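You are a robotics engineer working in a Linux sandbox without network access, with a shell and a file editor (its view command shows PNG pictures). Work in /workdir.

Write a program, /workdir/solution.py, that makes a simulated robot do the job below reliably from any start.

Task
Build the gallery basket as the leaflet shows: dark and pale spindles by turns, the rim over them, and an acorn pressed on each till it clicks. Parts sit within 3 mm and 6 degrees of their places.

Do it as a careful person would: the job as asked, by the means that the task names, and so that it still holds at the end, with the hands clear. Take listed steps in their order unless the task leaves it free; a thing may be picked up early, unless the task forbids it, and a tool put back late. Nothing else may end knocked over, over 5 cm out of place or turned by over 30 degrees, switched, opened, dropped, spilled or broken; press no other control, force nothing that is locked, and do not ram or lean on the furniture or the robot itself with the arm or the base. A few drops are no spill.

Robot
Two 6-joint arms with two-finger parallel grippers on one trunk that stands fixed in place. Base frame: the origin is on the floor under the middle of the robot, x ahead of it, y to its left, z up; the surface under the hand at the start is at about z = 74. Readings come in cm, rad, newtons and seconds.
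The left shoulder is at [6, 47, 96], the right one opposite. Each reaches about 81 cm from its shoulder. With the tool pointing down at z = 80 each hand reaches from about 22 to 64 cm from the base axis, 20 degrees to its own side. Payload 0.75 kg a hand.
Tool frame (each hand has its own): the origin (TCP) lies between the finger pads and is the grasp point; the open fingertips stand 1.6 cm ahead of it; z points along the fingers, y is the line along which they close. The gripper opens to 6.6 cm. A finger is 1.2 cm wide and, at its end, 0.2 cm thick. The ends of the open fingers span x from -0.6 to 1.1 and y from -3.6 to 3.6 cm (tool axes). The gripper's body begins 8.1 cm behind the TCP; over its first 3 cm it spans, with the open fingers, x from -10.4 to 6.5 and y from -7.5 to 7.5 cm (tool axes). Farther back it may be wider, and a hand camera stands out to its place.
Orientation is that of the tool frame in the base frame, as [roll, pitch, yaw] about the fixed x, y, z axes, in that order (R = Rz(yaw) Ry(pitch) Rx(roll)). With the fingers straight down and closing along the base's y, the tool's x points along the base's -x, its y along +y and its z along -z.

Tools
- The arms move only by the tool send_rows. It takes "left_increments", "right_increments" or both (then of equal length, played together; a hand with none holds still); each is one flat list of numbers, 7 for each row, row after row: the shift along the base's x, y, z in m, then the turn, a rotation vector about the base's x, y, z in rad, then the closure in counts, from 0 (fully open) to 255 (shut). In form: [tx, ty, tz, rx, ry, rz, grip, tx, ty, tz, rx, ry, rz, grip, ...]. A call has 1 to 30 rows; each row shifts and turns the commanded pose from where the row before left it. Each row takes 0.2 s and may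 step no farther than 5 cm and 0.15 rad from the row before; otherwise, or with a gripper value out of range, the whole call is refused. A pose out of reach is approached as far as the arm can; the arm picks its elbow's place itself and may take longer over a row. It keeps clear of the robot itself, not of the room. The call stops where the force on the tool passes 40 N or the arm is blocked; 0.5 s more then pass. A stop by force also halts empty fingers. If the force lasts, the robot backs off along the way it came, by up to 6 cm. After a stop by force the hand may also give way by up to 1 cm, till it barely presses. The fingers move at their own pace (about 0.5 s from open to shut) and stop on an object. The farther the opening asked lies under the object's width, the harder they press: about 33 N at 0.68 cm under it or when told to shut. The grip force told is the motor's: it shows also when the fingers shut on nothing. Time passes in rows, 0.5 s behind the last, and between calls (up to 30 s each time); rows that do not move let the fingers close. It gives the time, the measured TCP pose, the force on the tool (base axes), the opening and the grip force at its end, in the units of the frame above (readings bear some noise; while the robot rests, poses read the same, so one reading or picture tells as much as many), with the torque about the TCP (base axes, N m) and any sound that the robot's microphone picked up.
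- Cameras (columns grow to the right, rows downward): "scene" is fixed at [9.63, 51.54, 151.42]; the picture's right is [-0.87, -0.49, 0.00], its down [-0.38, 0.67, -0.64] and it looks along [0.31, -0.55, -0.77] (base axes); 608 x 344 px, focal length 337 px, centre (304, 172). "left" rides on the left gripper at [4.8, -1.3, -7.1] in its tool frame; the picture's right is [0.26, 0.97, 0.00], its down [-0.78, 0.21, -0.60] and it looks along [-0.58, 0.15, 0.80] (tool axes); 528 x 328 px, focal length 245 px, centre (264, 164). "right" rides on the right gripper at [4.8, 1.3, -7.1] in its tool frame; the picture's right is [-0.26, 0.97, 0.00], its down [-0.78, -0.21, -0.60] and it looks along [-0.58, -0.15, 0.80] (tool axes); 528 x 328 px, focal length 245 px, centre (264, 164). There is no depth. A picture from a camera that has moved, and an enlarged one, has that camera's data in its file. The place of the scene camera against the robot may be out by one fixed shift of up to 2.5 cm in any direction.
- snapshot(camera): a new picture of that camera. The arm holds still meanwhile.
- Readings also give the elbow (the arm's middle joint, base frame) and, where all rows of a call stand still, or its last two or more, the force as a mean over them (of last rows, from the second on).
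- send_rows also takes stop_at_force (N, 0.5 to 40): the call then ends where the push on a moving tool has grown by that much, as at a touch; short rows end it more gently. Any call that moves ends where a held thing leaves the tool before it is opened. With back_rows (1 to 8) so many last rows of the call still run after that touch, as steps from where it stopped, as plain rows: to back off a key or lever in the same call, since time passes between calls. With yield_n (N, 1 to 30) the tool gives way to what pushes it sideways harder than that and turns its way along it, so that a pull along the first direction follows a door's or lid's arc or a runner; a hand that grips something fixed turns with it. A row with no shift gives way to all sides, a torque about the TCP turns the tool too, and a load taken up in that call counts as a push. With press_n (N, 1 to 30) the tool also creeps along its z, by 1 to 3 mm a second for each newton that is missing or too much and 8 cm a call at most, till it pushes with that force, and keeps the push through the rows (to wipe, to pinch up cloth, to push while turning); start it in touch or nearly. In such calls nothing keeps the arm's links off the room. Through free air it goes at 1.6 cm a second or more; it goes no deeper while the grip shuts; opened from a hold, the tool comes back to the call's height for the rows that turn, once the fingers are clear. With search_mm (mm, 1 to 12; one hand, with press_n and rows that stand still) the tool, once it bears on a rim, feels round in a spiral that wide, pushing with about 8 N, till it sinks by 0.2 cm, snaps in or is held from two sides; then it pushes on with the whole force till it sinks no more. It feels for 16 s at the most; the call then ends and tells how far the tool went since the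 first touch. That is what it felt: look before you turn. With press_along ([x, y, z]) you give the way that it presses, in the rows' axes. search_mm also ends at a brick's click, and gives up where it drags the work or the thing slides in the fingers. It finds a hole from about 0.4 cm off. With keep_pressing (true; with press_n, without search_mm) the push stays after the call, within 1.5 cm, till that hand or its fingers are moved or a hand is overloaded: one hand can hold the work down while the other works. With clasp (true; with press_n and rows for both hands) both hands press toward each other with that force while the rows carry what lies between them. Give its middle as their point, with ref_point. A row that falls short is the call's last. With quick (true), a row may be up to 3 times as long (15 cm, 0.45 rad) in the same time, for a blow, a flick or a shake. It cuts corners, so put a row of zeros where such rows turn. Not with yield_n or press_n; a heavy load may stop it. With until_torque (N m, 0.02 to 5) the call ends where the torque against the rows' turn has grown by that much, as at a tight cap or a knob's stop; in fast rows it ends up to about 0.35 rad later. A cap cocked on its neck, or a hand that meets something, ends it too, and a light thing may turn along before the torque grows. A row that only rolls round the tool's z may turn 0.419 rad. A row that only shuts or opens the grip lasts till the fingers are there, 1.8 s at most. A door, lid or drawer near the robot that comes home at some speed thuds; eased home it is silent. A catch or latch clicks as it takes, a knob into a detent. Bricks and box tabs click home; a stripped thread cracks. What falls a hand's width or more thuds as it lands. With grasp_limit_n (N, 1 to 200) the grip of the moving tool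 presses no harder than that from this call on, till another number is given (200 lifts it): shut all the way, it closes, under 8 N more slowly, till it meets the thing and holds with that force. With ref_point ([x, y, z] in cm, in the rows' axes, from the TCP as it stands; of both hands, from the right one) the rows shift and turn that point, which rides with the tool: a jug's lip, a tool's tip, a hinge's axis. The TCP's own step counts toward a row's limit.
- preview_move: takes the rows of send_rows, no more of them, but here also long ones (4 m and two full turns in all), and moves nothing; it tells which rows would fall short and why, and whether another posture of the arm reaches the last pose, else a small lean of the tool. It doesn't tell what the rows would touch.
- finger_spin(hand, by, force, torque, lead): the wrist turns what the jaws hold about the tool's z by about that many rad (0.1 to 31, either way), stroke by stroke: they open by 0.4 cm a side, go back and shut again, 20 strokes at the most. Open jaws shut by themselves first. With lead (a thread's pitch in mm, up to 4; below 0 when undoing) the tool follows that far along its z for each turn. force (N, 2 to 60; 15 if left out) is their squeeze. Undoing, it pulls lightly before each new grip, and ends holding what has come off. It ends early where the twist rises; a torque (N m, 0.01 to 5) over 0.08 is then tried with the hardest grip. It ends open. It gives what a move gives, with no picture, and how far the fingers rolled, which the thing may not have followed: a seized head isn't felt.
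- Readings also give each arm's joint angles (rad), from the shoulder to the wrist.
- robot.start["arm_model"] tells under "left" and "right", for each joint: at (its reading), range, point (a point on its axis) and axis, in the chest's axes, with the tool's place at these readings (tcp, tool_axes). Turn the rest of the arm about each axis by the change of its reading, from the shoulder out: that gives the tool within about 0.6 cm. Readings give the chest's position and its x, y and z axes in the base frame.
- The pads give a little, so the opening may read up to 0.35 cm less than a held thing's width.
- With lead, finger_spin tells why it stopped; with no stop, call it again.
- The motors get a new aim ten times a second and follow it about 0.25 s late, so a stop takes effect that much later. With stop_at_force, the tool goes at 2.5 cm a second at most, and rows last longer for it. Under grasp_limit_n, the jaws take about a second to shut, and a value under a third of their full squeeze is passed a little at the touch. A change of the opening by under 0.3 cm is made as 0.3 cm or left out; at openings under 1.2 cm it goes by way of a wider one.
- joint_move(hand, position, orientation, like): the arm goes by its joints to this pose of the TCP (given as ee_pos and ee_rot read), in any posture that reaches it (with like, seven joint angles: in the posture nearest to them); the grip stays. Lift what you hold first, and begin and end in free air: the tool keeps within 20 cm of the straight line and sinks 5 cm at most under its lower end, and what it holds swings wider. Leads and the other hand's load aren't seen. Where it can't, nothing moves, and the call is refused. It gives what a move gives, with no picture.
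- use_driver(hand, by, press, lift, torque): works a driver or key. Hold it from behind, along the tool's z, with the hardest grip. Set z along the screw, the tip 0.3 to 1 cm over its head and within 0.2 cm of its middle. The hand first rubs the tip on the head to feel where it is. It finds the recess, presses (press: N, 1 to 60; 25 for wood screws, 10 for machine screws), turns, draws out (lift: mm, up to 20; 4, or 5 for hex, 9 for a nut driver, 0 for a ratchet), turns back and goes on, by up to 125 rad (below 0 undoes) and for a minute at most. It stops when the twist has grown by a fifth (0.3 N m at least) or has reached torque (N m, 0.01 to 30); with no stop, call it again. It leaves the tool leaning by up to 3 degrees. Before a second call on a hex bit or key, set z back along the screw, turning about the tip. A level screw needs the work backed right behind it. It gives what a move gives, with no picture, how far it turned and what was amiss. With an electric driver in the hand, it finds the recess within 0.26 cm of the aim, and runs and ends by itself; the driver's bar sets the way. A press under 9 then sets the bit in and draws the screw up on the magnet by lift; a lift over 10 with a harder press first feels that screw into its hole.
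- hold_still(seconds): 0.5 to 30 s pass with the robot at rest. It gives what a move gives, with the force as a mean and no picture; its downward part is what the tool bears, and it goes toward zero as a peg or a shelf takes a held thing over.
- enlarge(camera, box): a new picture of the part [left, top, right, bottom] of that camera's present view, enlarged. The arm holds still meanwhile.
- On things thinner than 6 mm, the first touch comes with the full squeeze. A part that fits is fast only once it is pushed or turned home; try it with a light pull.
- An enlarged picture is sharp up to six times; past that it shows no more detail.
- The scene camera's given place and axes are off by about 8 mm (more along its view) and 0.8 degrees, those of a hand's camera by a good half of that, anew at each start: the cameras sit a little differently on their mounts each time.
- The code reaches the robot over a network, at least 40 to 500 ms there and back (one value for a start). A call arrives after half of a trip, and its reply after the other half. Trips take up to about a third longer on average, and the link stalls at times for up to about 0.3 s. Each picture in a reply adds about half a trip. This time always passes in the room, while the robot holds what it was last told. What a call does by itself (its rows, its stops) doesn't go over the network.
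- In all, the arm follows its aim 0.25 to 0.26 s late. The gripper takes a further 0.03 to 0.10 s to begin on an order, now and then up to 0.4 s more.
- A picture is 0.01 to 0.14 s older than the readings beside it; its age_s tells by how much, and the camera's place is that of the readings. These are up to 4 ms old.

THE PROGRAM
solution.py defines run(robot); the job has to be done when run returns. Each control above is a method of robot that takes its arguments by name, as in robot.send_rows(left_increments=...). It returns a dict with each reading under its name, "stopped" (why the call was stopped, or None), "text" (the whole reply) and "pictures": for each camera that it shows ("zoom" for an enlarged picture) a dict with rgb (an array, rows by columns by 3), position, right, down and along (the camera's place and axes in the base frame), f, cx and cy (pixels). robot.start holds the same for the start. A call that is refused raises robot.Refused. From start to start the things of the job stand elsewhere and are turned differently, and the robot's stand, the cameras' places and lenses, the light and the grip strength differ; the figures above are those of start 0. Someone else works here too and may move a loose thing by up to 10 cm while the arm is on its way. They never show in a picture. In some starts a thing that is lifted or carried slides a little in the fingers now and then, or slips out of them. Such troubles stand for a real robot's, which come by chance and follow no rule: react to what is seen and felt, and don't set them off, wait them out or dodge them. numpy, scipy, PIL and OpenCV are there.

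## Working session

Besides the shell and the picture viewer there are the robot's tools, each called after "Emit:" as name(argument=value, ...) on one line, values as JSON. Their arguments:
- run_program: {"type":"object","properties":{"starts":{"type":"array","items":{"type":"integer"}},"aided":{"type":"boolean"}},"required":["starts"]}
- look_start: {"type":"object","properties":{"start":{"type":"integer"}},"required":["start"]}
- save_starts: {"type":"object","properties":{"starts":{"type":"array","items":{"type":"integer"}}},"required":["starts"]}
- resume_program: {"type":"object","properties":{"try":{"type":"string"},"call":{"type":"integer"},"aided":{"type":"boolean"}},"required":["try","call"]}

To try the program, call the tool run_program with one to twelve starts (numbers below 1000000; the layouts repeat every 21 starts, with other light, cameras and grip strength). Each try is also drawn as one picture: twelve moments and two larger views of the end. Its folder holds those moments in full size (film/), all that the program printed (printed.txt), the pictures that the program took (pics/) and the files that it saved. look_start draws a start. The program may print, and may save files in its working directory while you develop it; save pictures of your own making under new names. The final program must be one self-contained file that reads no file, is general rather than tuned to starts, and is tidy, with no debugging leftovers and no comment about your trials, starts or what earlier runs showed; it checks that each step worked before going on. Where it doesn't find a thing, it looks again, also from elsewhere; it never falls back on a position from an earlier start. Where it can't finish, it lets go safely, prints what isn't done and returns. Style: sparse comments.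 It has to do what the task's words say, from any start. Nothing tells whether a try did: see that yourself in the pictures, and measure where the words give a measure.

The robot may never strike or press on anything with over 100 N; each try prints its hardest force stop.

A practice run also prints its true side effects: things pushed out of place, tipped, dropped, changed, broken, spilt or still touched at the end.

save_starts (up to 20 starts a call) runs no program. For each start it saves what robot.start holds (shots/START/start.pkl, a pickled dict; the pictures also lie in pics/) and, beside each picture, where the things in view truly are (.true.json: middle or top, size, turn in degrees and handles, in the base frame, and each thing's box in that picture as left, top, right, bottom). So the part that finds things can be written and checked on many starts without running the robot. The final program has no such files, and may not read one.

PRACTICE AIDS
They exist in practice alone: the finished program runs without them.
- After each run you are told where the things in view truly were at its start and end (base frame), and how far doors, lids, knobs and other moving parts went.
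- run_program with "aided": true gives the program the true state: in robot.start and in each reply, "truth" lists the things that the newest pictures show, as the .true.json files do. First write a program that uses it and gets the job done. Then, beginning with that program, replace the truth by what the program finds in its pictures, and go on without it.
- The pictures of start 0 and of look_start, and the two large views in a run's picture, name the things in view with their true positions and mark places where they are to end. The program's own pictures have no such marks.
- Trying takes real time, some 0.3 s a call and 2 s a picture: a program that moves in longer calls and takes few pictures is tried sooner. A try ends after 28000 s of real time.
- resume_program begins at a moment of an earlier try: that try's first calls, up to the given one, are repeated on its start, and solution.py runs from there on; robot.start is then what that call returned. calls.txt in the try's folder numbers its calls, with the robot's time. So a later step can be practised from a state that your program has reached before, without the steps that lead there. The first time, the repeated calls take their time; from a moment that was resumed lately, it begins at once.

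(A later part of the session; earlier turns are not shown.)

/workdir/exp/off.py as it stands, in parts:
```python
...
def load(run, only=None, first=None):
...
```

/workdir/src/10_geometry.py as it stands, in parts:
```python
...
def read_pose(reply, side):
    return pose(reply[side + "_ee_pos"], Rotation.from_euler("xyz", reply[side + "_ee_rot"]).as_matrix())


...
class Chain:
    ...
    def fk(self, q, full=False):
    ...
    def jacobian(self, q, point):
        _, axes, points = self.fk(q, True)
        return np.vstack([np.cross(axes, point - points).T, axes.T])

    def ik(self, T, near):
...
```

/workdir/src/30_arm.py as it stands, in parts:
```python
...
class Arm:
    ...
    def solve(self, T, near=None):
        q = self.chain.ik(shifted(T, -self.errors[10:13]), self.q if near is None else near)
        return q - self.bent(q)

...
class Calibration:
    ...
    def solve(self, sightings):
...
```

View /workdir/start0/pics/000_scene.png

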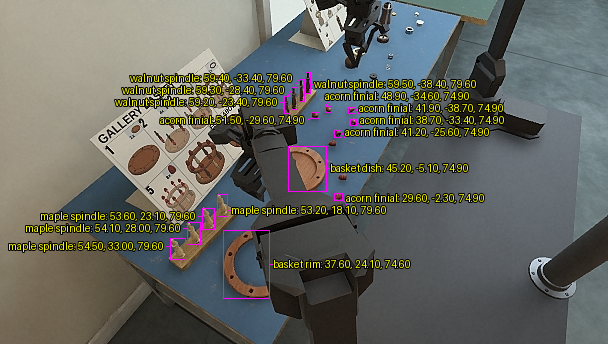

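```bash
cd /workdir; cat exp/e9.py exp/m8.py; ls shots | head -30; cat shots/0/pics/*scene*.true.json | head -c 3000
```

```text
def run(robot):
    robot = Recorder(robot)
    job = restore(robot, '012_start7', 63)
    data = []
    arm = job.left
    rng = np.random.default_rng(0)
    def go(tag, aims, rest=0):
        arm.play(aims, rest=rest); data.append((tag, arm.aim.copy(), arm.q.copy(), arm.force))
    try:
        for name, T in (('tilt', tip_pose([46, 1, 90], hand_axes(-0.86, 0.5))), ('vert', tip_pose([42, 14, 90], hand_axes(-0.4, 0)))):
            arm.swing(arm.posture(shifted(T, UP * 4))); arm.line(T, 1.0)
            c = arm.aim.copy()
            for k in range(4): go((name, 'zero'), [], rest=1)
            if name == 'tilt':
                for j in range(6):
                    for s in list(range(1, 7)) + list(range(5, -7, -1)) + list(range(-5, 1)):
                        go((name, 'joint', j), [c + np.eye(6)[j] * s * 0.003])
            sg = np.array([1, -1, 1, 1, 1, 1.0])
            for tag, pattern in (('back', [0.02, 0.02, 0.01, 0.005, 0]), ('slow', [0.02, 0.02, 0.016, 0.012, 0.008, 0.006, 0.004, 0.002, 0]),
                                 ('dither', [0.02, -0.017, 0.014, -0.011, 0.009, -0.007, 0.005, -0.003, 0]),
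                                 ('dither2', [0.02, 0.02, -0.014, -0.014, 0.01, 0.01, -0.006, -0.006, 0.003, 0])):
                for k in range(10):
                    d = rng.normal(size=6) * 0.004
                    go((name, tag), [c + d + sg * a for a in pattern])
    finally:
        save_rec(robot); _pickle.dump(data, open('data.pkl', 'wb'))
exec(open('/workdir/exp/off.py').read())
start, rec, arms, views = load('runs/014_start7')
V = {v.call: v for v in views}
D = on_table(41.31, 7.63, heading([49.03 - 41.31, 6.89 - 7.63]))
for a, b, c, w, foot, axis, h in ((87, 88, 89, 97, [4.23, -0.08, 8.05], [-0.46, 0, -0.89], 8.5), (136, 137, 138, 142, [0.27, -0.06, 9.13], [0.01, 0, -1], 8.5), (174, 175, 176, 181, [3.61, 0.04, 6.92], [-0.46, -0.02, -0.89], 7.1), (217, 218, 219, 223, [0.19, 0.09, 7.48], [0.02, -0.03, -1], 7.1)):
    L, Rv, Lw = V[a], V[b], V[c]
    part = Part('pale', L.tool @ pose(foot, turn_onto(UP, unit(np.array(axis)))))
    fl = Fit([Lw], round_model('dish'), D, [0.3] * 3 + [0.01] * 3, 0.4); fr = Fit([Rv], round_model('dish'), D, [0.3] * 3 + [0.003] * 3, 0.4)
    print('dish L', between(D, fl.T)[:3], 'R', between(D, fr.T)[:3], fr.share, fr.count)
    ray = unit(part.T[:3, 3] - L.eye); rr = unit(part.T[:3, 3] - Rv.eye)
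    f = Fit([Rv], part.model(high=h - 1), part.T, [0.3, 0.3, 0.3, 0.05, 0.05, 0.01], 0.5)
    d = f.T[:3, 3] - part.T[:3, 3]; d -= rr * (d @ rr)
    print('   right sees foot off by', d, 'left ray', ray, 'ray perp', ray - rr * (ray @ rr), 'share', f.share, 'axis', part.T[:3, 2], f.T[:3, 2])
    f2 = Fit([Rv, L], part.model(high=h - 1), part.T, [0.3, 0.3, 0.3, 0.05, 0.05, 0.01], 0.5)
    print('   both', f2.T[:3, 3] - part.T[:3, 3], f2.share)
    im = draw(Rv, apply(part.T, outline(SPINDLE, apply(inv(part.T), Rv.eye), 0.15)[0]), (0, 255, 0), k=1.5)
    im2 = draw(L, apply(part.T, outline(SPINDLE, apply(inv(part.T), L.eye), 0.15)[0]), (0, 255, 0), k=1.5)
    ims = globals().setdefault('ims', []); ims += [im[:, 200:600], im2[:, 200:600]]
save('a.png', grid_of(ims, 4))
0
1
10
11
12
13
14
15
16
17
18
19
2
3
4
5
6
7
8
9
{"time_s": 0.0, "things": [{"name": "basket dish", "centre": [45.2, -5.1, 74.9], "size": [18.4, 18.4, 1.8], "yaw": -89.0, "tilt": 0, "foot_top_z": [74.0, 75.8], "box": [288, 146, 326, 191]}, {"name": "walnut spindle", "centre": [59.2, -23.4, 79.6], "size": [1.6, 1.6, 9.5], "yaw": 91.0, "tilt": 0, "foot_top_z": [74.9, 84.4], "box": [284, 96, 289, 113]}, {"name": "maple spindle", "centre": [54.5, 33.0, 79.6], "size": [1.6, 1.6, 9.5], "yaw": 85.0, "tilt": 0, "foot_top_z": [74.9, 84.4], "box": [170, 238, 185, 259]}, {"name": "walnut spindle", "centre": [59.3, -28.4, 79.6], "size": [1.6, 1.6, 9.5], "yaw": 91.0, "tilt": 0, "foot_top_z": [74.9, 84.4], "box": [291, 87, 297, 109]}, {"name": "maple spindle", "centre": [54.1, 28.0, 79.6], "size": [1.6, 1.6, 9.5], "yaw": 85.0, "tilt": 0, "foot_top_z": [74.9, 84.4], "box": [187, 222, 200, 244]}, {"name": "walnut spindle", "centre": [59.4, -33.4, 79.6], "size": [1.6, 1.6, 9.5], "yaw": 91.0, "tilt": 0, "foot_top_z": [74.9, 84.4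], "box": [299, 79, 304, 101]}, {"name": "maple spindle", "centre": [53.6, 23.1, 79.6], "size": [1.6, 1.6, 9.5], "yaw": 85.0, "tilt": 0, "foot_top_z": [74.9, 84.4], "box": [202, 208, 214, 229]}, {"name": "walnut spindle", "centre": [59.5, -38.4, 79.6], "size": [1.6, 1.6, 9.5], "yaw": 91.0, "tilt": 0, "foot_top_z": [74.9, 84.4], "box": [305, 72, 310, 93]}, {"name": "maple spindle", "centre": [53.2, 18.1, 79.6], "size": [1.6, 1.6, 9.5], "yaw": 85.0, "tilt": 0, "foot_top_z": [74.9, 84.4], "box": [217, 194, 227, 216]}, {"name": "basket rim", "centre": [37.6, 24.1, 74.6], "size": [17.9, 17.9, 1.2], "yaw": 108.0, "tilt": 0, "foot_top_z": [74.0, 75.2], "box": [223, 230, 269, 298]}, {"name": "acorn finial", "centre": [48.9, -34.6, 74.9], "size": [1.8, 1.8, 2.4], "yaw": 158.0, "tilt": 90, "foot_top_z": [74.0, 75.8], "box": [325, 106, 331, 112]}, {"name": "acorn finial", "centre": [41.2, -25.6, 74.9], "size": [1.8, 1.8, 2.4], "yaw": -33.0, "tilt": 90, "foot_top_z": [74.0, 75.8], "box": [334, 130, 341, 137]}, {"name": "acorn finial", "centre": [38.7, -33.4, 74.9], "size": [1.8, 1.8, 2.4], "yaw": -76.0, "tilt": 90, "foot_top_z": [74.0, 75.8], "box": [350, 119, 356, 125]}, {"name": "acorn finial", "centre": [29.6, -2.3, 74.9], "size": [1.8, 1.8, 2.4], "yaw": 57.0, "tilt": 90, "foot_top_z": [74.0, 75.8], "box": [334, 193, 342, 200]}, {"name": "acorn finial", "centre": [41.9, -38.7, 74.9], "size": [1.8, 1.8, 2.4], "yaw": -132.0, "tilt": 90, "foot_top_z": [74.0, 75.8], "box": [348, 107, 355, 113]}, {"name": "acorn finial", "centre": [51.5, -29.6, 74.9], "size": [1.8, 1.8, 2.4], "yaw": 178.0, "tilt": 90, "foot_top_z": [74.0, 75.8], "box": [311, 112, 319, 118]}]}
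```

```bash
cd /workdir; python3 exp/m8.py; ls tmp pics | head -50
```

```text
dish L [-0.02 -0.03 -0.05] R [-0.11 -0.09 -0.06] 0.8502415458937198 176
   right sees foot off by [ 0.05 -0.13 -0.23] left ray [ 0.42 -0.34 -0.84] ray perp [ 0.33 -0.52 -0.76] share 0.8609625668449198 axis [-0.  0.  1.] [-0.01 -0.05  1.  ]
   both [ 0.1  -0.09 -0.27] 0.6783625730994152
dish L [-0.03 -0.04 -0.  ] R [0. 0. 0.] 0.0 0
   right sees foot off by [-0.05 -0.07 -0.28] left ray [ 0.28 -0.13 -0.95] ray perp [ 0.19 -0.35 -0.88] share 0.5759162303664922 axis [-0.    0.01  1.  ] [-0.01 -0.03  1.  ]
   both [ 0.08 -0.03 -0.28] 0.46794871794871795
dish L [-0.05 -0.   -0.01] R [-0.16 -0.2  -0.03] 0.7340425531914894 138
   right sees foot off by [ 0.06 -0.12 -0.26] left ray [ 0.39 -0.42 -0.82] ray perp [ 0.4  -0.39 -0.83] share 0.9230769230769231 axis [-0.01 -0.01  1.  ] [-0.01 -0.06  1.  ]
   both [ 0.07 -0.15 -0.24] 0.6882591093117408
dish L [-0.03 -0.04  0.01] R [-0.15 -0.03 -0.12] 0.7722772277227723 78
   right sees foot off by [-0.02 -0.08 -0.28] left ray [ 0.22 -0.16 -0.96] ray perp [ 0.21 -0.29 -0.92] share 0.9020979020979021 axis [ 0.04 -0.03  1.  ] [ 0.05 -0.06  1.  ]
   both [-0.02 -0.01 -0.32] 0.7615062761506276
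pics:

tmp:
a.png
b.png
cal_007_start26.pkl
cal_007_start5.pkl
scenes0.png
scenes1.png
scenes2.png
sp.txt
```

View /workdir/tmp/a.png

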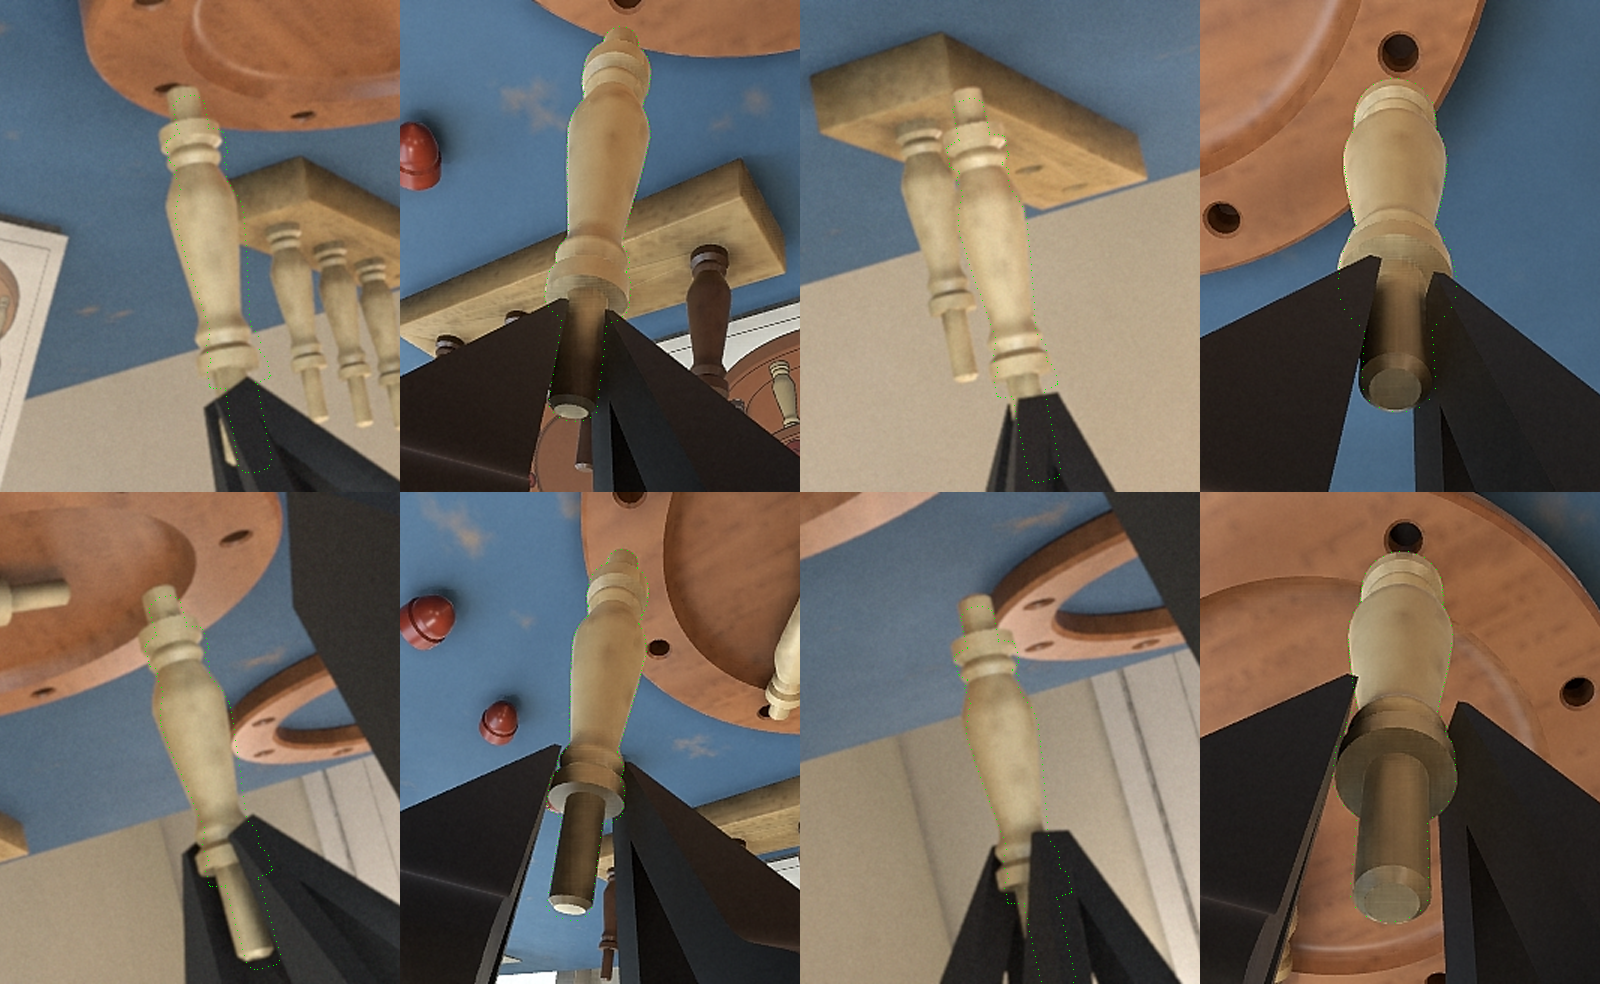

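```bash
cd /workdir; cat exp/e8.py; grep -v watch runs/014_start7/log.txt | cut -c1-220
```

```text
def watch(job, p, span=4):
    job.right.look(np.array([p]), span); log('watch')

def trial(job, spindle, hole, tilt, height):
    arm = job.left
    D = job.calibration.where(job.place['dish']); H = apply(D, HOLES[hole] + UP * DISH_TOP)
    p = spindle.T[:3, 3]
    R = hand_axes(arm.outward(p) * 0.5, tilt)
    pad = TIP - UP * 0.9
    def at(R): return pose(apply(spindle.T, UP * height) - R @ pad, R)
    arm.fingers(4.0)
    job.travel(arm, shifted(at(R), UP * (9.5 - height + 3.5)), rest=1)
    for k in range(2):
        v = arm.look(apply(spindle.T, spindle.axis()), 1.5)
        f = Fit([v], spindle.model(low=1.2), spindle.T, [0.5, 0.5, 0.05, 0.01, 0.01, 1e-3], 0.6); log('pre', f.T[:3, 3] - spindle.T[:3, 3], f.share, f.count)
        spindle.T = on_table(*f.T[:2, 3], height=0.9)
        if k == 0: arm.settle(shifted(at(R), UP * (9.5 - height + 1.8)), height=0.5)
    arm.fingers(3.0)
    arm.line(shifted(at(R), UP * 0.5), 1.0)
    log('settle', arm.settle(at(R), height=0.2), between(at(R), arm.tool()))
    arm.fingers(0); arm.play([], rest=2); log('grip', arm.opening, arm.reply['left_grasp_force'], between(at(R), arm.tool()))
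    arm.load, arm.hold = spindle, inv(arm.tool()) @ spindle.T
    arm.line(shifted(arm.tool(), UP * 4), 0.7, rest=1); log('lifted', between(at(R), arm.tool()), arm.opening)
    R2 = hand_axes(arm.outward(H), tilt)
    def goal(up):
        axis = arm.hold[:3, 2]; Rg = turn_onto(R2 @ axis, UP) @ R2
        return pose(H + UP * up - Rg @ arm.hold[:3, 3], Rg)
    def measure():
        v = arm.look(apply(arm.tool() @ arm.hold, spindle.axis()), 1.5)
        G = arm.tool() @ arm.hold @ pose(UP * height)
        f = Fit([v], lambda eye, step: [(P - UP * height, N, k) for P, N, k in spindle.model(high=height - 1)(eye + UP * height, step)], G, [0.15, 0.1, 0.1, 0.04, 0.1, 0.02], 0.6, axes=arm.tool()[:3, :3])
        new = inv(arm.tool()) @ f.T @ pose(-UP * height)
        log('in hand', new[:3, 3], new[:3, 2], 'change', new[:3, 3] - arm.hold[:3, 3], 'share %.2f n %d' % (f.share, f.count), 'doubt', f.doubt(apply(f.T, -UP * height)))
        arm.hold = new
    measure()
    log('comfort', arm.comfort(goal(0))); assert arm.comfort(goal(0)) > 0
    job.travel(arm, goal(3.0), rest=1)
    measure()
    watch(job, H + UP * 7, 6)
    v = arm.look()
    f = Fit([v], round_model('dish'), D, [0.3] * 3 + [0.01] * 3, 0.4); log('dish', between(D, f.T), f.share, f.count)
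    foot = arm.hold[:3, 3]
    arm.line(goal(1.0), 0.7)
    log('settle', arm.settle(goal(0.4), foot), apply(arm.tool(), foot) - H)
    watch(job, H + UP * 1, 2)
    for depth in (-0.2, -0.8, -1.3):
        arm.line(goal(depth), 0.3, rest=2); log('down', depth, apply(arm.tool(), foot) - H, arm.force)
    watch(job, H + UP * 1, 2)
    arm.follow([arm.solve(shifted(arm.tool(), -UP * 1.0))], rest=2); log('push', apply(arm.tool(), foot) - H, arm.force)
    watch(job, H + UP * 5, 6)
    arm.follow([arm.solve(shifted(arm.tool(), UP * 0.6))], rest=2); log('ease', apply(arm.tool(), foot) - H, arm.force)
    arm.fingers(3.0); arm.play([], rest=1); log('open', apply(arm.tool(), foot) - H)
    arm.load = None; spindle.T = pose(H - UP * 1.1)
    arm.rise(9.5 - height + 4, 1.0); arm.fingers(6.6)
    watch(job, H + UP * 5, 6)

def run(robot):
    robot = Recorder(robot)
    job = restore(robot, '012_start7', 63)
    try:
        for a in job.arms: a.load = None
        job.fixtures = posts_at([(54.5, y) for y in range(22, 40, 3)], 2.6, 2.0)
        job.parts = [Part('pale', on_table(x, y, height=0.9)) for x, y in ((54.2, 38.0), (54.1, 33), (54, 28), (53.8, 23))]
        job.right.swing(job.right.posture(tip_pose([36, -17, 88], hand_axes(1.3, 0.75))), rest=1)
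        D = job.calibration.where(job.place['dish']); log(apply(D, HOLES))
        order = np.argsort(-gap(apply(D, HOLES), job.left.base))
        for spindle, hole, tilt, height in zip(job.parts, order[[0, 3, 4, 7]], (0.5, 0.0, 0.5, 0.0), (8.5, 8.5, 7.1, 7.1)):
            log('=== trial', hole, tilt, height)
            trial(job, spindle, hole, tilt, height)
    finally:
        save_rec(robot)
        _pickle.dump([a.errors for a in job.arms], open('errors.pkl', 'wb'))
[64] [[49.03  6.89 74.  ]
 [47.29 12.56 74.  ]
 [42.06 15.34 74.  ]
 [36.38 13.61 74.  ]
 [33.6   8.37 74.  ]
 [35.33  2.7  74.  ]
 [40.57 -0.08 74.  ]
 [46.24  1.65 74.  ]]
[64] === trial 7 0.5 8.5
[65] travel lift 0.00
[67] pre [-0.08  0.11  0.04] 0.9178082191780822 201
[74] pre [0.01 0.02 0.04] 0.9409090909090909 207
[79] settle True [-0.03  0.05 -0.07  0.    0.   -0.  ]
[81] grip 0.67 26.2 [-0.07 -0.01 -0.1  -0.    0.    0.  ]
[82] lifted [-0.47  0.05  2.8   0.01  0.02  0.  ] 0.67
[83] in hand [ 4.22 -0.06  8.09] [-0.46 -0.   -0.89] change [ 0.03 -0.09 -0.03] share 0.85 n 186 doubt [0.02 0.01 0.02]
[83] comfort 0.48483688314013984
[83] travel lift 0.20
[87] in hand [ 4.23 -0.08  8.05] [-0.46 -0.   -0.89] change [ 0.   -0.02 -0.03] share 0.76 n 166 doubt [0.01 0.01 0.03]
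[89] dish [-0.02 -0.03 -0.05 -0.    0.   -0.  ] 0.8426966292134831 75
[96] settle False [-0.07  0.26  0.14]
[98] down -0.2 [ 0.09 -0.13  0.26] [-0.48  0.39  2.45]
[99] down -0.8 [ 0.37 -0.39  0.11] [ 1.29 -0.4   8.15]
[100] down -1.3 [ 0.54 -0.73  0.09] [ 1.59 -1.16 14.81]
[102] push [ 0.8  -1.06 -0.03] [ 1.44 -0.38 18.14]
[104] ease [ 0.55 -0.63 -0.04] [ 1.37 -0.8   6.38]
[106] open [ 0.23 -0.4  -0.26]
[109] === trial 1 0.0 8.5
[110] travel lift 0.05
[114] pre [-0.41  0.13  0.03] 0.9585798816568047 162
[121] pre [ 0.05 -0.04  0.08] 0.935672514619883 160
[128] settle True [-0.   -0.03  0.05  0.    0.   -0.  ]
[130] grip 0.67 26.1 [ 0.04  0.01  0.05  0.   -0.   -0.  ]
[131] lifted [0.01 0.07 3.25 0.   0.01 0.  ] 0.67
[132] in hand [ 0.26 -0.04  9.14] [ 0.01 -0.01 -1.  ] change [-0.02  0.01 -0.11] share 0.81 n 170 doubt [0.01 0.   0.03]
[132] comfort 0.4358130472415873
[132] travel lift 0.20
[136] in hand [ 0.27 -0.06  9.13] [ 0.01 -0.   -1.  ] change [ 0.   -0.02 -0.01] share 0.96 n 203 doubt [0.01 0.01 0.03]
[138] dish [-0.03 -0.04 -0.   -0.    0.    0.  ] 0.8691099476439791 166
[141] settle True [ 0.01 -0.01  0.51]
[143] down -0.2 [-0.04  0.02 -0.24] [ 1.71 -1.12  3.15]
[144] down -0.8 [-0.02  0.01 -0.76] [ 1.23 -1.37  3.36]
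[145] down -1.3 [ 0.09 -0.12 -0.95] [ 2.24 -2.08 10.17]
[147] push [ 0.55 -0.52 -1.09] [ 3.58 -2.98 15.45]
[149] ease [ 0.49 -0.45 -1.08] [-3.72  2.49 10.01]
[151] open [ 0.03  0.02 -2.05]
[154] === trial 5 0.5 7.1
[155] travel lift 0.05
[159] pre [-0.41  0.14  0.03] 0.9615384615384616 175
[163] pre [ 0.04 -0.01  0.02] 0.9406392694063926 206
[166] settle True [-0.02 -0.06  0.06 -0.    0.   -0.  ]
[168] grip 1.34 25.7 [-0.05 -0.06  0.02 -0.    0.   -0.01]
[169] lifted [-0.47  0.1   3.15  0.    0.02 -0.  ] 1.34
[170] in hand [3.62 0.04 6.95] [-0.46 -0.02 -0.89] change [-0.   -0.05 -0.02] share 0.82 n 121 doubt [0.03 0.01 0.03]
[170] comfort 0.2756743965710411
[170] travel lift 0.20
[174] in hand [3.61 0.04 6.92] [-0.46 -0.02 -0.89] change [-0.   -0.   -0.03] share 0.80 n 121 doubt [0.02 0.02 0.03]
[176] dish [-0.05  0.   -0.01 -0.    0.   -0.  ] 0.7595628415300546 139
[180] settle True [-0.02 -0.05  0.4 ]
[182] down -0.2 [0.22 0.03 0.15] [ 0.85 -0.9   5.89]
[183] down -0.8 [ 0.46 -0.29  0.13] [-0.49  2.81 12.61]
[184] down -1.3 [ 0.44 -0.64  0.06] [-2.71  5.68 18.82]
[186] push [ 0.44 -0.59 -1.05] [-1.7   4.17 19.81]
[188] ease [ 0.39 -0.46 -1.03] [ 1.71 -1.02  7.44]
[190] open [-0.03 -0.26 -1.31]
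[193] === trial 3 0.0 7.1
[194] travel lift 0.05
[198] pre [-0.31  0.17  0.  ] 0.17318435754189945 31
[201] pre [-0.32  0.04  0.08] 0.9532163742690059 163
[209] settle False [-0.07 -0.1  -0.2   0.    0.01 -0.  ]
[211] grip 1.34 26.1 [-0.05 -0.11 -0.2   0.    0.   -0.  ]
[212] lifted [-0.07 -0.02  3.06  0.01  0.01  0.  ] 1.34
[213] in hand [-0.29  0.21  7.64] [ 0.08 -0.04 -1.  ] change [-0.49  0.09  0.03] share 0.60 n 73 doubt [0.02 0.01 0.06]
[213] comfort 0.6595231870993007
[213] travel lift 0.05
[217] in hand [0.19 0.09 7.48] [ 0.02 -0.03 -1.  ] change [ 0.48 -0.12 -0.16] share 0.97 n 155 doubt [0.01 0.01 0.03]
[219] dish [-0.04 -0.04  0.01 -0.   -0.    0.  ] 0.8297872340425532 156
[222] settle True [-0.02  0.01  0.44]
[224] down -0.2 [ 0.03 -0.04  0.04] [-2.29  1.84  5.79]
[225] down -0.8 [-0.02 -0.02 -0.92] [-1.55  1.2   4.65]
[226] down -1.3 [ 0.08 -0.16 -0.95] [-3.31  3.34 10.22]
[228] push [ 0.55 -0.67 -1.01] [-0.55  0.74 20.31]
[230] ease [ 0.45 -0.56 -0.95] [ 1.5  -1.55  4.56]
[232] open [ 0.43 -0.53 -0.97]
```

```bash
cd /workdir; cat exp/m1.py exp/m2.py exp/m3.py exp/m4.py exp/m5.py exp/m7.py; ls runs/011_start0 runs/012_start2
```

```text
exec(open('/workdir/exp/off.py').read())
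ims = []
for run in sys.argv[1:]:
    start, rec, arms, views = load(run)
    g = table_grid(0.25, 0.5)
    best = np.zeros(g.shape[:2]); out = np.zeros(g.shape, np.float32)
    for v in views:
        s = v.sees(g, margin=0.25) & (((g - v.eye) @ v.T[:3, 2]) > 5)
        w = s * unit(v.eye - g)[..., 2] * (1 - v.colour('finger', g) * 0.5)
        take = w > best
        out[take] = v.sample(v.project(g))[take]; best[take] = w[take]
    out = np.ascontiguousarray(out[::-1, ::-1])
    for x in range(20, 86, 10): cv2.line(out, (0, int((86 - x) * 4)), (6, int((86 - x) * 4)), (255, 255, 0)); cv2.putText(out, str(x), (6, int((86 - x) * 4) + 4), 0, 0.35, (255, 255, 0))
    for y in range(-60, 61, 20): cv2.putText(out, '|%d' % y, (int((66 - y) * 4), 283), 0, 0.35, (255, 255, 0))
    cv2.putText(out, run.split('_')[-1], (40, 14), 0, 0.5, (255, 0, 0))
    ims.append(out)
save('a.png', grid_of(ims, 3))
exec(open('/workdir/exp/off.py').read())
import time
for run in sys.argv[1:]:
    start, rec, arms, views = load(run)
    views = [v for v in views if not v.zoom]
    t = time.time()
    g = table_grid(0.5)[16:-16, 24:-16]
    s = run.split('start')[-1]
    for kind in ('dark', 'pale'):
        sc = columns(views, kind, g, (4, 5.5, 7, 8.2, 9.5))
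        print(s, kind, ' '.join('(%.1f,%.1f)%.2f' % (*p[:2], c) for p, c in peaks(sc, g, 3.0, 0.1)[:6]))
print(time.time() - t)
exec(open('/workdir/exp/off.py').read())
start, rec, arms, views = load('runs/011_start7')
views = [v for v in views if not v.zoom]
A = np.array([62.3, 19.5, 74]); B = np.array([64.3, -21.5, 74]); u = unit(B - A); n = np.cross(UP, u)
s, t = np.meshgrid(np.arange(-4, 46, 0.15), np.arange(36, -2, -0.15))
def render(lean):
    P = A + s[..., None] * u + t[..., None] * (UP * np.cos(lean) + n * np.sin(lean))
    S = np.array([v.sees(P, margin=0.3) for v in views]); C = np.array([v.sample(v.rgb, v.project(P)) for v in views])
    m = (C * S[..., None]).sum(0) / (S.sum(0)[..., None] + 1e-6)
    var = (((C - m) ** 2).sum(-1) * S).sum(0) / (S.sum(0) + 1e-6)
    return m, var[(s > 3) & (s < 38) & (t > 1) & (t < 14)].mean()
best = min(range(5, 60, 3), key=lambda d: render(np.radians(d))[1]); print(best, n)
save('a.png', grid_of([render(np.radians(best))[0], start['pictures']['scene']['rgb']], 2))
exec(open('/workdir/exp/off.py').read())
import re
def tagged(run, tag): return [int(m) for m in re.findall(r'\[(\d+)\] ' + tag + r'\n', open(run + '/log.txt').read())]
if __name__ == '__main__':
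    run = 'runs/012_start7'
    start, rec, arms, views = load(run)
    ims = [v.rgb for v in views if v.call in tagged(run, 'spindle pale') + tagged(run, 'spindle dark') + tagged(run, 'acorn')]
    save('a.png', cv2.resize(grid_of(ims, 4), None, fx=0.75, fy=0.75, interpolation=cv2.INTER_AREA))
__name__ = 'x'
exec(open('/workdir/exp/m4.py').read())
SP = np.array([(0, 0), (0.25, 0), (0.35, 0.1), (0.35, 1.1), (0.7, 1.1), (0.7, 1.5), (0.5, 1.7), (0.65, 1.9),
                    (0.5, 2.1), (0.8, 3.0), (0.75, 4.0), (0.45, 6.3), (0.6, 6.6), (0.5, 6.9), (0.7, 7.0), (0.7, 7.4),
                    (0.35, 7.4), (0.35, 9.4), (0.25, 9.5), (0, 9.5)])
if os.path.exists('/workdir/tmp/sp.txt'): SP = np.array(eval(open('/workdir/tmp/sp.txt').read()))
ims = []
for run, kind, p in (('runs/012_start7', 'pale', (54.5, 38.5)), ('runs/012_start7', 'dark', (56.5, -15.5)), ('runs/012_start2', 'pale', (58.5, 25.5)), ('runs/012_start2', 'dark', (57.5, -33.5))):
    start, rec, arms, views = load(run)
    vs = [v for v in views if v.call in tagged(run, 'spindle ' + kind)]
    f = Fit(vs, turned_model(SP, kind, low=2.5), on_table(*p, height=0.9), [0.5, 0.5, 0.05, 0.005, 0.005, 1e-3], 0.5)
    print(f.T[:3, 3], f.share)
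    for v in vs[1:]:
        g = Fit([v], turned_model(SP, kind, low=2.5), f.T, [0.1, 0.1, 0.01, 0.01, 0.01, 1e-3], 0.2)
        print('  ', g.T[:3, 3], g.share, 'elev', np.degrees(np.arcsin(unit(v.eye - g.T[:3, 3] - UP * 5)[2])))
        side = unit(np.cross(g.T[:3, 3] - v.eye, g.T[:3, 2]))
        r, z = np.meshgrid(np.arange(-1.1, 1.1, 1 / 90), np.arange(10.2, 0, -1 / 90))
        im = v.sample(v.project(g.T[:3, 3] + r[..., None] * side + z[..., None] * g.T[:3, 2]))
        im = 255 * (im / 255) ** (0.6 if kind == 'dark' else 1)
        P, N = outline(SP, apply(inv(g.T), v.eye), 0.08); P = apply(g.T, P)
        n = np.cross(side, g.T[:3, 2]); Q = v.eye + (P - v.eye) * ((g.T[:3, 3] - v.eye) @ n / ((P - v.eye) @ n))[:, None] - g.T[:3, 3]
        for a, b in zip(Q @ side, Q @ g.T[:3, 2]): cv2.circle(im, (int((a + 1.1) * 90), int((10.2 - b) * 90)), 1, (0, 255, 0), -1)
        for k in range(11): cv2.putText(im, '-%d' % k, (0, int((10.2 - k) * 90) + 4), 0, 0.4, (255, 255, 0))
        ims.append(im)
save('a.png', grid_of(ims, 8))
__name__ = 'x'
exec(open('/workdir/exp/m4.py').read())
run = 'runs/012_start2'
start, rec, arms, views = load(run)
L = arms['left']; ims = []
for v in views:
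    if v.call in tagged(run, 'fingers'):
        r = [r for n, k, r in rec[:v.call] if 'left_ee_pos' in r][-1]
        T = L.tool(L.chain.ik(read_pose(r, 'left'), L.q))
        e = apply(inv(T), v.eye); print(v.call, e)
        full = [w for w in views if w.call == v.call - 1][0]
        if abs(e[1]) > abs(e[0]): ax, lab = X, 'x'
        else: ax, lab = Y, 'y'
        s, z = np.meshgrid(np.arange(-12, 12, 1 / 20), np.arange(-22, 3, 1 / 20))
        P = apply(T, s[..., None] * ax + z[..., None] * UP)
        im = np.where(v.sees(P, margin=-5)[..., None], v.sample(v.project(P)), full.sample(full.project(P)))
        im = 255 * (im / 255) ** 0.6
        for k in range(-12, 13, 2): cv2.line(im, (int((k + 12) * 20), 0), (int((k + 12) * 20), 8), (255, 255, 0)); cv2.putText(im, str(k), (int((k + 12) * 20), 20), 0, 0.35, (255, 255, 0))
        for k in range(-22, 3, 2): cv2.putText(im, '-%d' % k, (0, int((k + 22) * 20) + 4), 0, 0.35, (255, 255, 0))
        for a in range(-12, 13, 2):
            for b in range(-22, 3, 2): cv2.circle(im, ((a + 12) * 20, (b + 22) * 20), 1, (0, 255, 0), -1)
        cv2.putText(im, lab + ' eye %s' % np.round(e), (200, 495), 0, 0.5, (255, 0, 0))
        ims.append(im)
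save('a.png', grid_of(ims, 3))
runs/011_start0:
calls.txt
errors.pkl
film
film.png
log.txt
pics
printed.txt
rec.pkl
solution.py

runs/012_start2:
calls.txt
ck_63.pkl
errors.pkl
film
film.png
log.txt
pics
printed.txt
rec.pkl
solution.py
```

```bash
cd /workdir; cat > exp/t2.py <<'E'
import json,glob,numpy as np
for s in range(20):
    seen={}
    for f in glob.glob('shots/%d/pics/*.true.json'%s):
        for t in json.load(open(f))['things']:
            seen[(t['name'],tuple(t['centre']))]=t
    names=set(k[0] for k in seen)
    def L(n): return [t for k,t in seen.items() if k[0]==n]
    def d(t): 
        x,y=t['centre'][:2]; return min(np.hypot(x-6,y-47),np.hypot(x-6,y+47))
    print(s,'dish',[t['centre'][:2] for t in L('basket dish')],'rim',[(t['centre'][:2]) for t in L('basket rim')],'maple %.0f'%max([d(t) for t in L('maple spindle')]+[0]),'walnut %.0f'%max([d(t) for t in L('walnut spindle')]+[0]),'acorns',' '.join('(%.0f,%.0f:%.0f)'%(*t['centre'][:2],d(t)) for t in sorted(L('acorn finial'),key=d)[::-1]), names-{'basket dish','basket rim','maple spindle','walnut spindle','acorn finial'} or '')
E
python3 exp/t2.py
```

```text
0 dish [[45.2, -5.1]] rim [[37.6, 24.1]] maple 55 walnut 58 acorns (30,-2:51) (52,-30:49) (49,-35:45) (41,-26:41) (42,-39:37) (39,-33:35) 
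1 dish [[45.0, 18.4]] rim [[40.9, 45.0]] maple 59 walnut 66 acorns (61,-8:68) (67,-22:66) (38,5:53) (45,-13:52) (38,-11:49) (31,-24:35) 
2 dish [[49.6, -3.7]] rim [[36.8, 20.2]] maple 59 walnut 57 acorns (63,-3:72) (63,-8:69) (31,-2:52) (42,-16:48) (48,-30:46) (30,-13:41) 
3 dish [[42.8, 7.5]] rim [[36.5, 35.4]] maple 59 walnut 58 acorns (58,-2:69) (48,-8:57) (44,-18:48) (36,-10:47) (36,-20:41) (38,-37:33) 
4 dish [[49.0, 6.5]] rim [[41.3, 33.4]] maple 62 walnut 68 acorns (73,-24:71) (64,9:70) (36,-2:54) (45,19:48) (32,15:42) (27,15:39) 
5 dish [[43.1, 17.3]] rim [[28.8, 38.9]] maple 44 walnut 60 acorns (59,-6:67) (54,1:67) (66,-18:66) (50,2:63) (28,-1:51) (38,-9:50) 
6 dish [[37.7, 12.3]] rim [[36.9, 35.0]] maple 55 walnut 62 acorns (59,0:71) (56,9:63) (43,-8:53) (36,-9:48) (31,-20:37) (28,-34:25) 
7 dish [[41.8, 7.4]] rim [[30.0, 34.8]] maple 54 walnut 68 acorns (47,-14:53) (50,-23:50) (35,-7:49) (29,-6:47) (27,-13:40) (41,-29:40) 
8 dish [[37.0, 12.1]] rim [[36.9, 39.2]] maple 51 walnut 70 acorns (50,8:59) (52,-15:56) (47,-10:56) (37,-1:55) (41,-12:50) (44,-18:48) 
9 dish [[45.7, 13.8]] rim [[43.4, 38.9]] maple 56 walnut 66 acorns (60,-25:58) (44,-3:58) (52,-29:50) (44,-18:48) (38,-14:46) (35,-33:32) {'pepper mill foot', 'drilled spindle block', 'mill spring'}
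10 dish [[53.6, 6.0]] rim [[43.9, 36.3]] maple 60 walnut 58 acorns (67,12:70) (67,-33:63) (41,-12:50) (38,10:49) (44,-19:48) (48,-33:44) 
11 dish [[44.4, 12.1]] rim [[33.3, 42.2]] maple 48 walnut 60 acorns (63,-9:68) (36,-11:47) (47,-28:45) (40,-18:45) (29,9:45) (40,27:39) 
12 dish [[40.5, 13.8]] rim [[37.3, 34.4]] maple 57 walnut 56 acorns (57,5:66) (60,11:65) (44,-10:53) (32,-4:50) (33,-12:44) (36,-27:36) 
13 dish [[43.1, 9.4]] rim [[34.7, 36.1]] maple 48 walnut 51 acorns (52,-10:59) (51,-19:54) (27,-6:46) (30,10:44) (34,-30:33) (26,-27:28) 
14 dish [[57.1, 10.6]] rim [[43.4, 43.0]] maple 57 walnut 69 acorns (67,-16:69) (47,-10:56) (51,24:51) (38,10:48) (37,-14:46) (46,28:45) 
15 dish [[53.9, -0.7]] rim [[40.9, 20.7]] maple 59 walnut 56 acorns (58,-13:62) (48,-23:48) (45,-43:39) (42,-32:39) (35,-46:29) (30,-32:28) 
16 dish [[39.4, -3.3]] rim [[31.5, 21.9]] maple 63 walnut 53 acorns (60,2:70) (57,-42:51) (26,-19:34) (34,-28:34) (34,-36:30) (27,-26:30) 
17 dish [[48.3, 1.5]] rim [[40.4, 28.5]] maple 60 walnut 59 acorns (61,-9:67) (50,-12:56) (50,-21:51) (33,5:49) (41,-12:49) (43,-46:37) 
18 dish [[43.5, -3.6]] rim [[34.7, 23.2]] maple 57 walnut 63 acorns (50,-19:52) (30,5:48) (41,-25:41) (32,-18:39) (33,-25:35) (27,-43:21) 
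19 dish [[52.5, 16.4]] rim [[34.6, 43.4]] maple 50 walnut 70 acorns (48,-4:60) (36,3:53) (38,-6:52) (49,-20:51) (36,12:46) (30,8:46) 
```

```bash
cd /workdir; python3 exp/m1.py runs/011_start{0,1,2,3,4,6,7,8,9,10}
```

```text
(no output)
```

View /workdir/tmp/a.png

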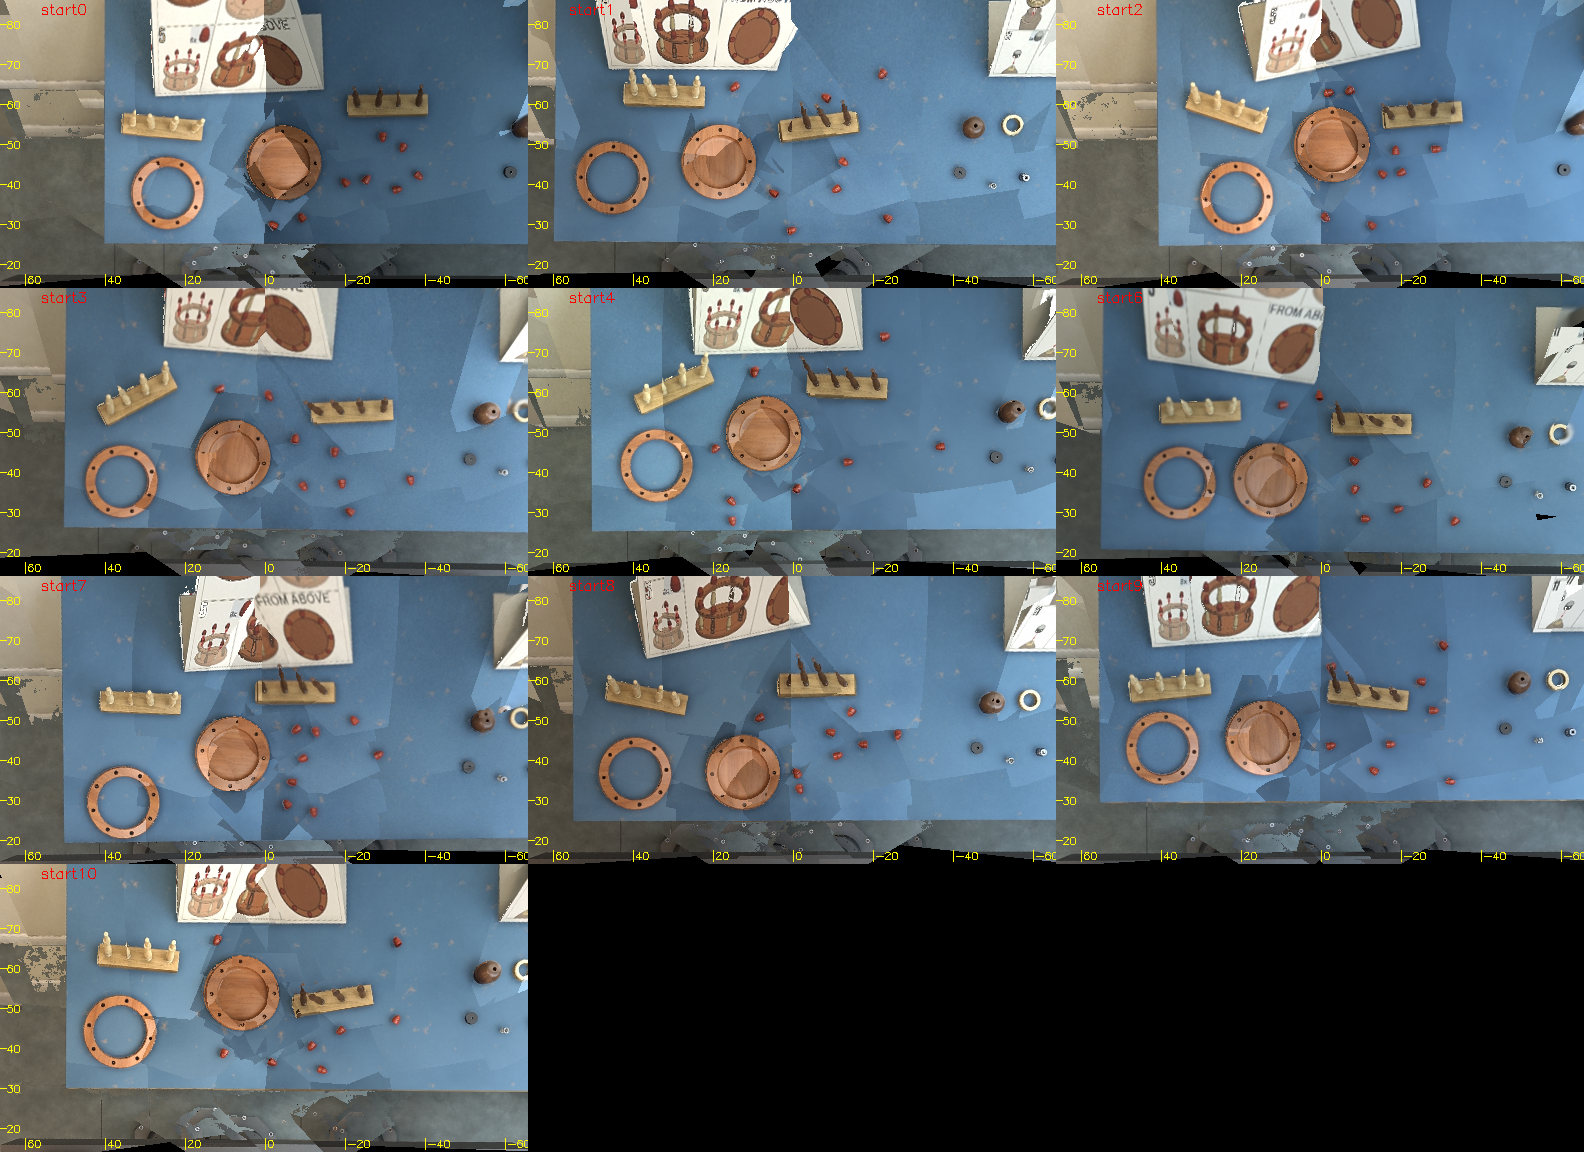

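```bash
cd /workdir; cat > exp/k1.py <<'E'
exec(open('/workdir/exp/off.py').read())
for run in ('runs/015_start7',):
    start, rec, arms, views = load(run)
    data = pickle.load(open(run + '/data.pkl', 'rb'))
    A = arms['left']
    reps = [r for n, k, r in rec if n == 'send_rows']
    print(len(reps), len(data)); print(reps[-1].keys()); print(reps[-1]['text'])
    E, T = [], []
    for tag, aim, q, F in data:
        r = min(reps, key=lambda r: np.abs(np.array(r['left_wrist_force']) - F).sum() + np.abs(read_pose(r, 'left')[:3, 3] - A.chain.fk(q)[:3, 3]).sum())
        if tag[0] != 'tilt': continue
        J = A.chain.jacobian(q, A.chain.fk(q)[:3, 3])
        W = np.r_[np.array(r['left_wrist_force']) / 100, r['left_torque']]
        E.append(q - aim); T.append(J.T @ W)
    E, T = np.array(E), np.array(T)
    for j in range(6):
        c = np.polyfit(E[:, j], T[:, j], 1); print(j, c, 'corr %.2f' % np.corrcoef(E[:, j], T[:, j])[0, 1], 'range', E[:, j].min(), E[:, j].max())
    print(A.chain.limits, A.chain.upper, A.chain.fore, A.chain.hand)
start, rec, arms, views = load('runs/014_start7'); A = arms['left']
aim = None; prev = None
for i, (n, k, r) in enumerate(rec):
    if n == 'send_rows' and 'left_increments' in k:
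        rows = np.array(k['left_increments']).reshape(-1, 7)
        q = A.chain.ik(read_pose(r, 'left'), A.q); A.q = q
        J = A.chain.jacobian(q, A.chain.fk(q)[:3, 3]); W = np.r_[np.array(r['left_wrist_force']) / 100, r['left_torque']]
        d = np.r_[rows[:, :3].sum(0) * 100, rows[:, 3:6].sum(0)]
        if prev is not None and i + 64 in (98, 99, 100, 102, 145, 147, 183, 184, 226, 228):
            de = (q - prev[0]) - np.linalg.solve(J, d); print(i + 64, 'de mrad', de * 1000, 'dtau', J.T @ W - prev[1], 'k', (J.T @ W - prev[1]) / de)
        prev = q, J.T @ W
E
python3 exp/k1.py
```

```text
236 232
dict_keys(['stopped', 'text', 'time', 'left_ee_pos', 'left_ee_rot', 'left_wrist_force', 'left_torque', 'left_grip_width', 'left_grasp_force', 'left_joint angles', 'left_elbow', 'right_ee_pos', 'right_ee_rot', 'right_wrist_force', 'right_torque', 'right_grip_width', 'right_grasp_force', 'right_joint angles', 'right_elbow', "left joints allow a turn about the tool's z of", 'chest position', 'chest axes', 'pictures'])
time: 440.6
left_ee_pos: [42.72, 13.05, 91.06]
left_ee_rot: [3.13, 0.031, 2.698]
left_wrist_force: [4.0, -3.7, 0.6]
left_torque: [0.21, 0.14, 0.04]
left_grip_width: 6.61
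left_grasp_force: 0.0
left_joint angles: [0.754, 0.539, 0.0, 1.292, -0.021, 1.286, 0.316]
left_elbow: [20.89, 32.99, 118.7]
right_ee_pos: [32.85, -47.04, 110.25]
right_ee_rot: [3.128, 0.014, 3.077]
right_wrist_force: [0.1, 0.6, -0.4]
right_torque: [-0.01, 0.02, -0.01]
right_grip_width: 6.61
right_grasp_force: 0.0
right_joint angles: [-0.01, -0.3, 0.0, 1.745, 0.014, 1.684, 0.054]
right_elbow: [2.81, -47.0, 126.4]
left joints allow a turn about the tool's z of: [3.316, -2.618]
chest position: [-0.02, -0.01, 96.0]
chest axes: [[1.0, 0.0, 0.0], [0.0, 1.0, 0.0], [0.0, 0.0, 1.0]]
0 [42.13 -0.22] corr 0.32 range -0.004388851951418915 0.012444784383173202
1 [61.67 -0.36] corr 0.40 range -0.013545222765121379 0.026686627617065084
2 [40.21  0.01] corr 0.13 range -0.010722034126226188 0.02053725067084411
3 [0.2  0.02] corr 0.01 range -0.03825221760938735 -0.016662971656737025
4 [43.61  0.04] corr 0.33 range -0.01248823592130266 0.023751752239310475
5 [ 1.31 -0.02] corr 0.20 range 0.011730516156883919 0.03644747390334979
[[-3.05  3.05]
 [-1.62  1.42]
 [-0.16  2.91]
 [-3.05  3.05]
 [-1.83  2.2 ]
 [-3.05  3.05]] 30.579813603094443 30.006969190506393 19.98081329676047
98 de mrad [ 1.48 -5.37 -4.92 -5.1   5.28  3.16] dtau [-0.54  0.33  0.8  -0.04  0.5   0.04] k [-365.3   -60.84 -162.03    7.29   94.86   12.59]
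99 de mrad [  0.99 -15.81  -2.17  -3.32  -7.59   8.21] dtau [ 0.34 -4.52 -3.13  0.04 -0.98  0.  ] k [ 343.54  285.82 1447.55  -11.88  128.96    0.07]
100 de mrad [ -1.31 -15.88  -8.03  -1.49 -11.13   4.34] dtau [ 0.74 -3.89 -2.84  0.24 -1.02  0.03] k [-567.81  245.11  353.89 -161.86   91.48    7.33]
102 de mrad [  0.27 -10.66  -5.9   -1.58  -0.44   1.96] dtau [ 0.03 -1.47 -0.75  0.01 -0.19  0.02] k [110.19 138.1  126.52  -4.31 425.17  11.68]
145 de mrad [ 2.51 -4.32 -4.09 -6.02  3.31  4.08] dtau [ 0.41 -3.88 -2.95  0.1  -0.78 -0.01] k [ 162.45  898.56  720.12  -16.68 -236.87   -3.19]
147 de mrad [ -0.94 -12.89  -5.87   1.46  -4.29  -0.44] dtau [-0.05 -2.98 -1.06 -0.02  0.38 -0.02] k [ 55.43 231.66 180.9  -14.49 -88.44  46.49]
183 de mrad [  1.58 -16.    -0.61  11.8   -6.88  -8.67] dtau [ 0.4  -3.56 -1.61  0.1  -0.34  0.03] k [ 250.8   222.5  2645.63    8.1    48.9    -3.07]
184 de mrad [  0.85 -18.73 -10.25  -3.11  -0.22   2.56] dtau [-0.5  -3.72 -1.48  0.04 -0.45  0.09] k [-587.96  198.6   144.13  -12.7  2058.02   37.15]
226 de mrad [ 0.98 -4.48 -5.7  -3.83  6.47  4.79] dtau [ 0.24 -2.41 -0.95  0.08  0.33 -0.01] k [247.68 538.64 167.21 -20.    51.62  -2.31]
228 de mrad [  0.54 -17.53  -5.65  -1.08  -3.76   0.18] dtau [ 0.35 -5.11 -3.9   0.1  -0.84  0.01] k [640.09 291.24 690.25 -92.19 223.43  54.76]
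```

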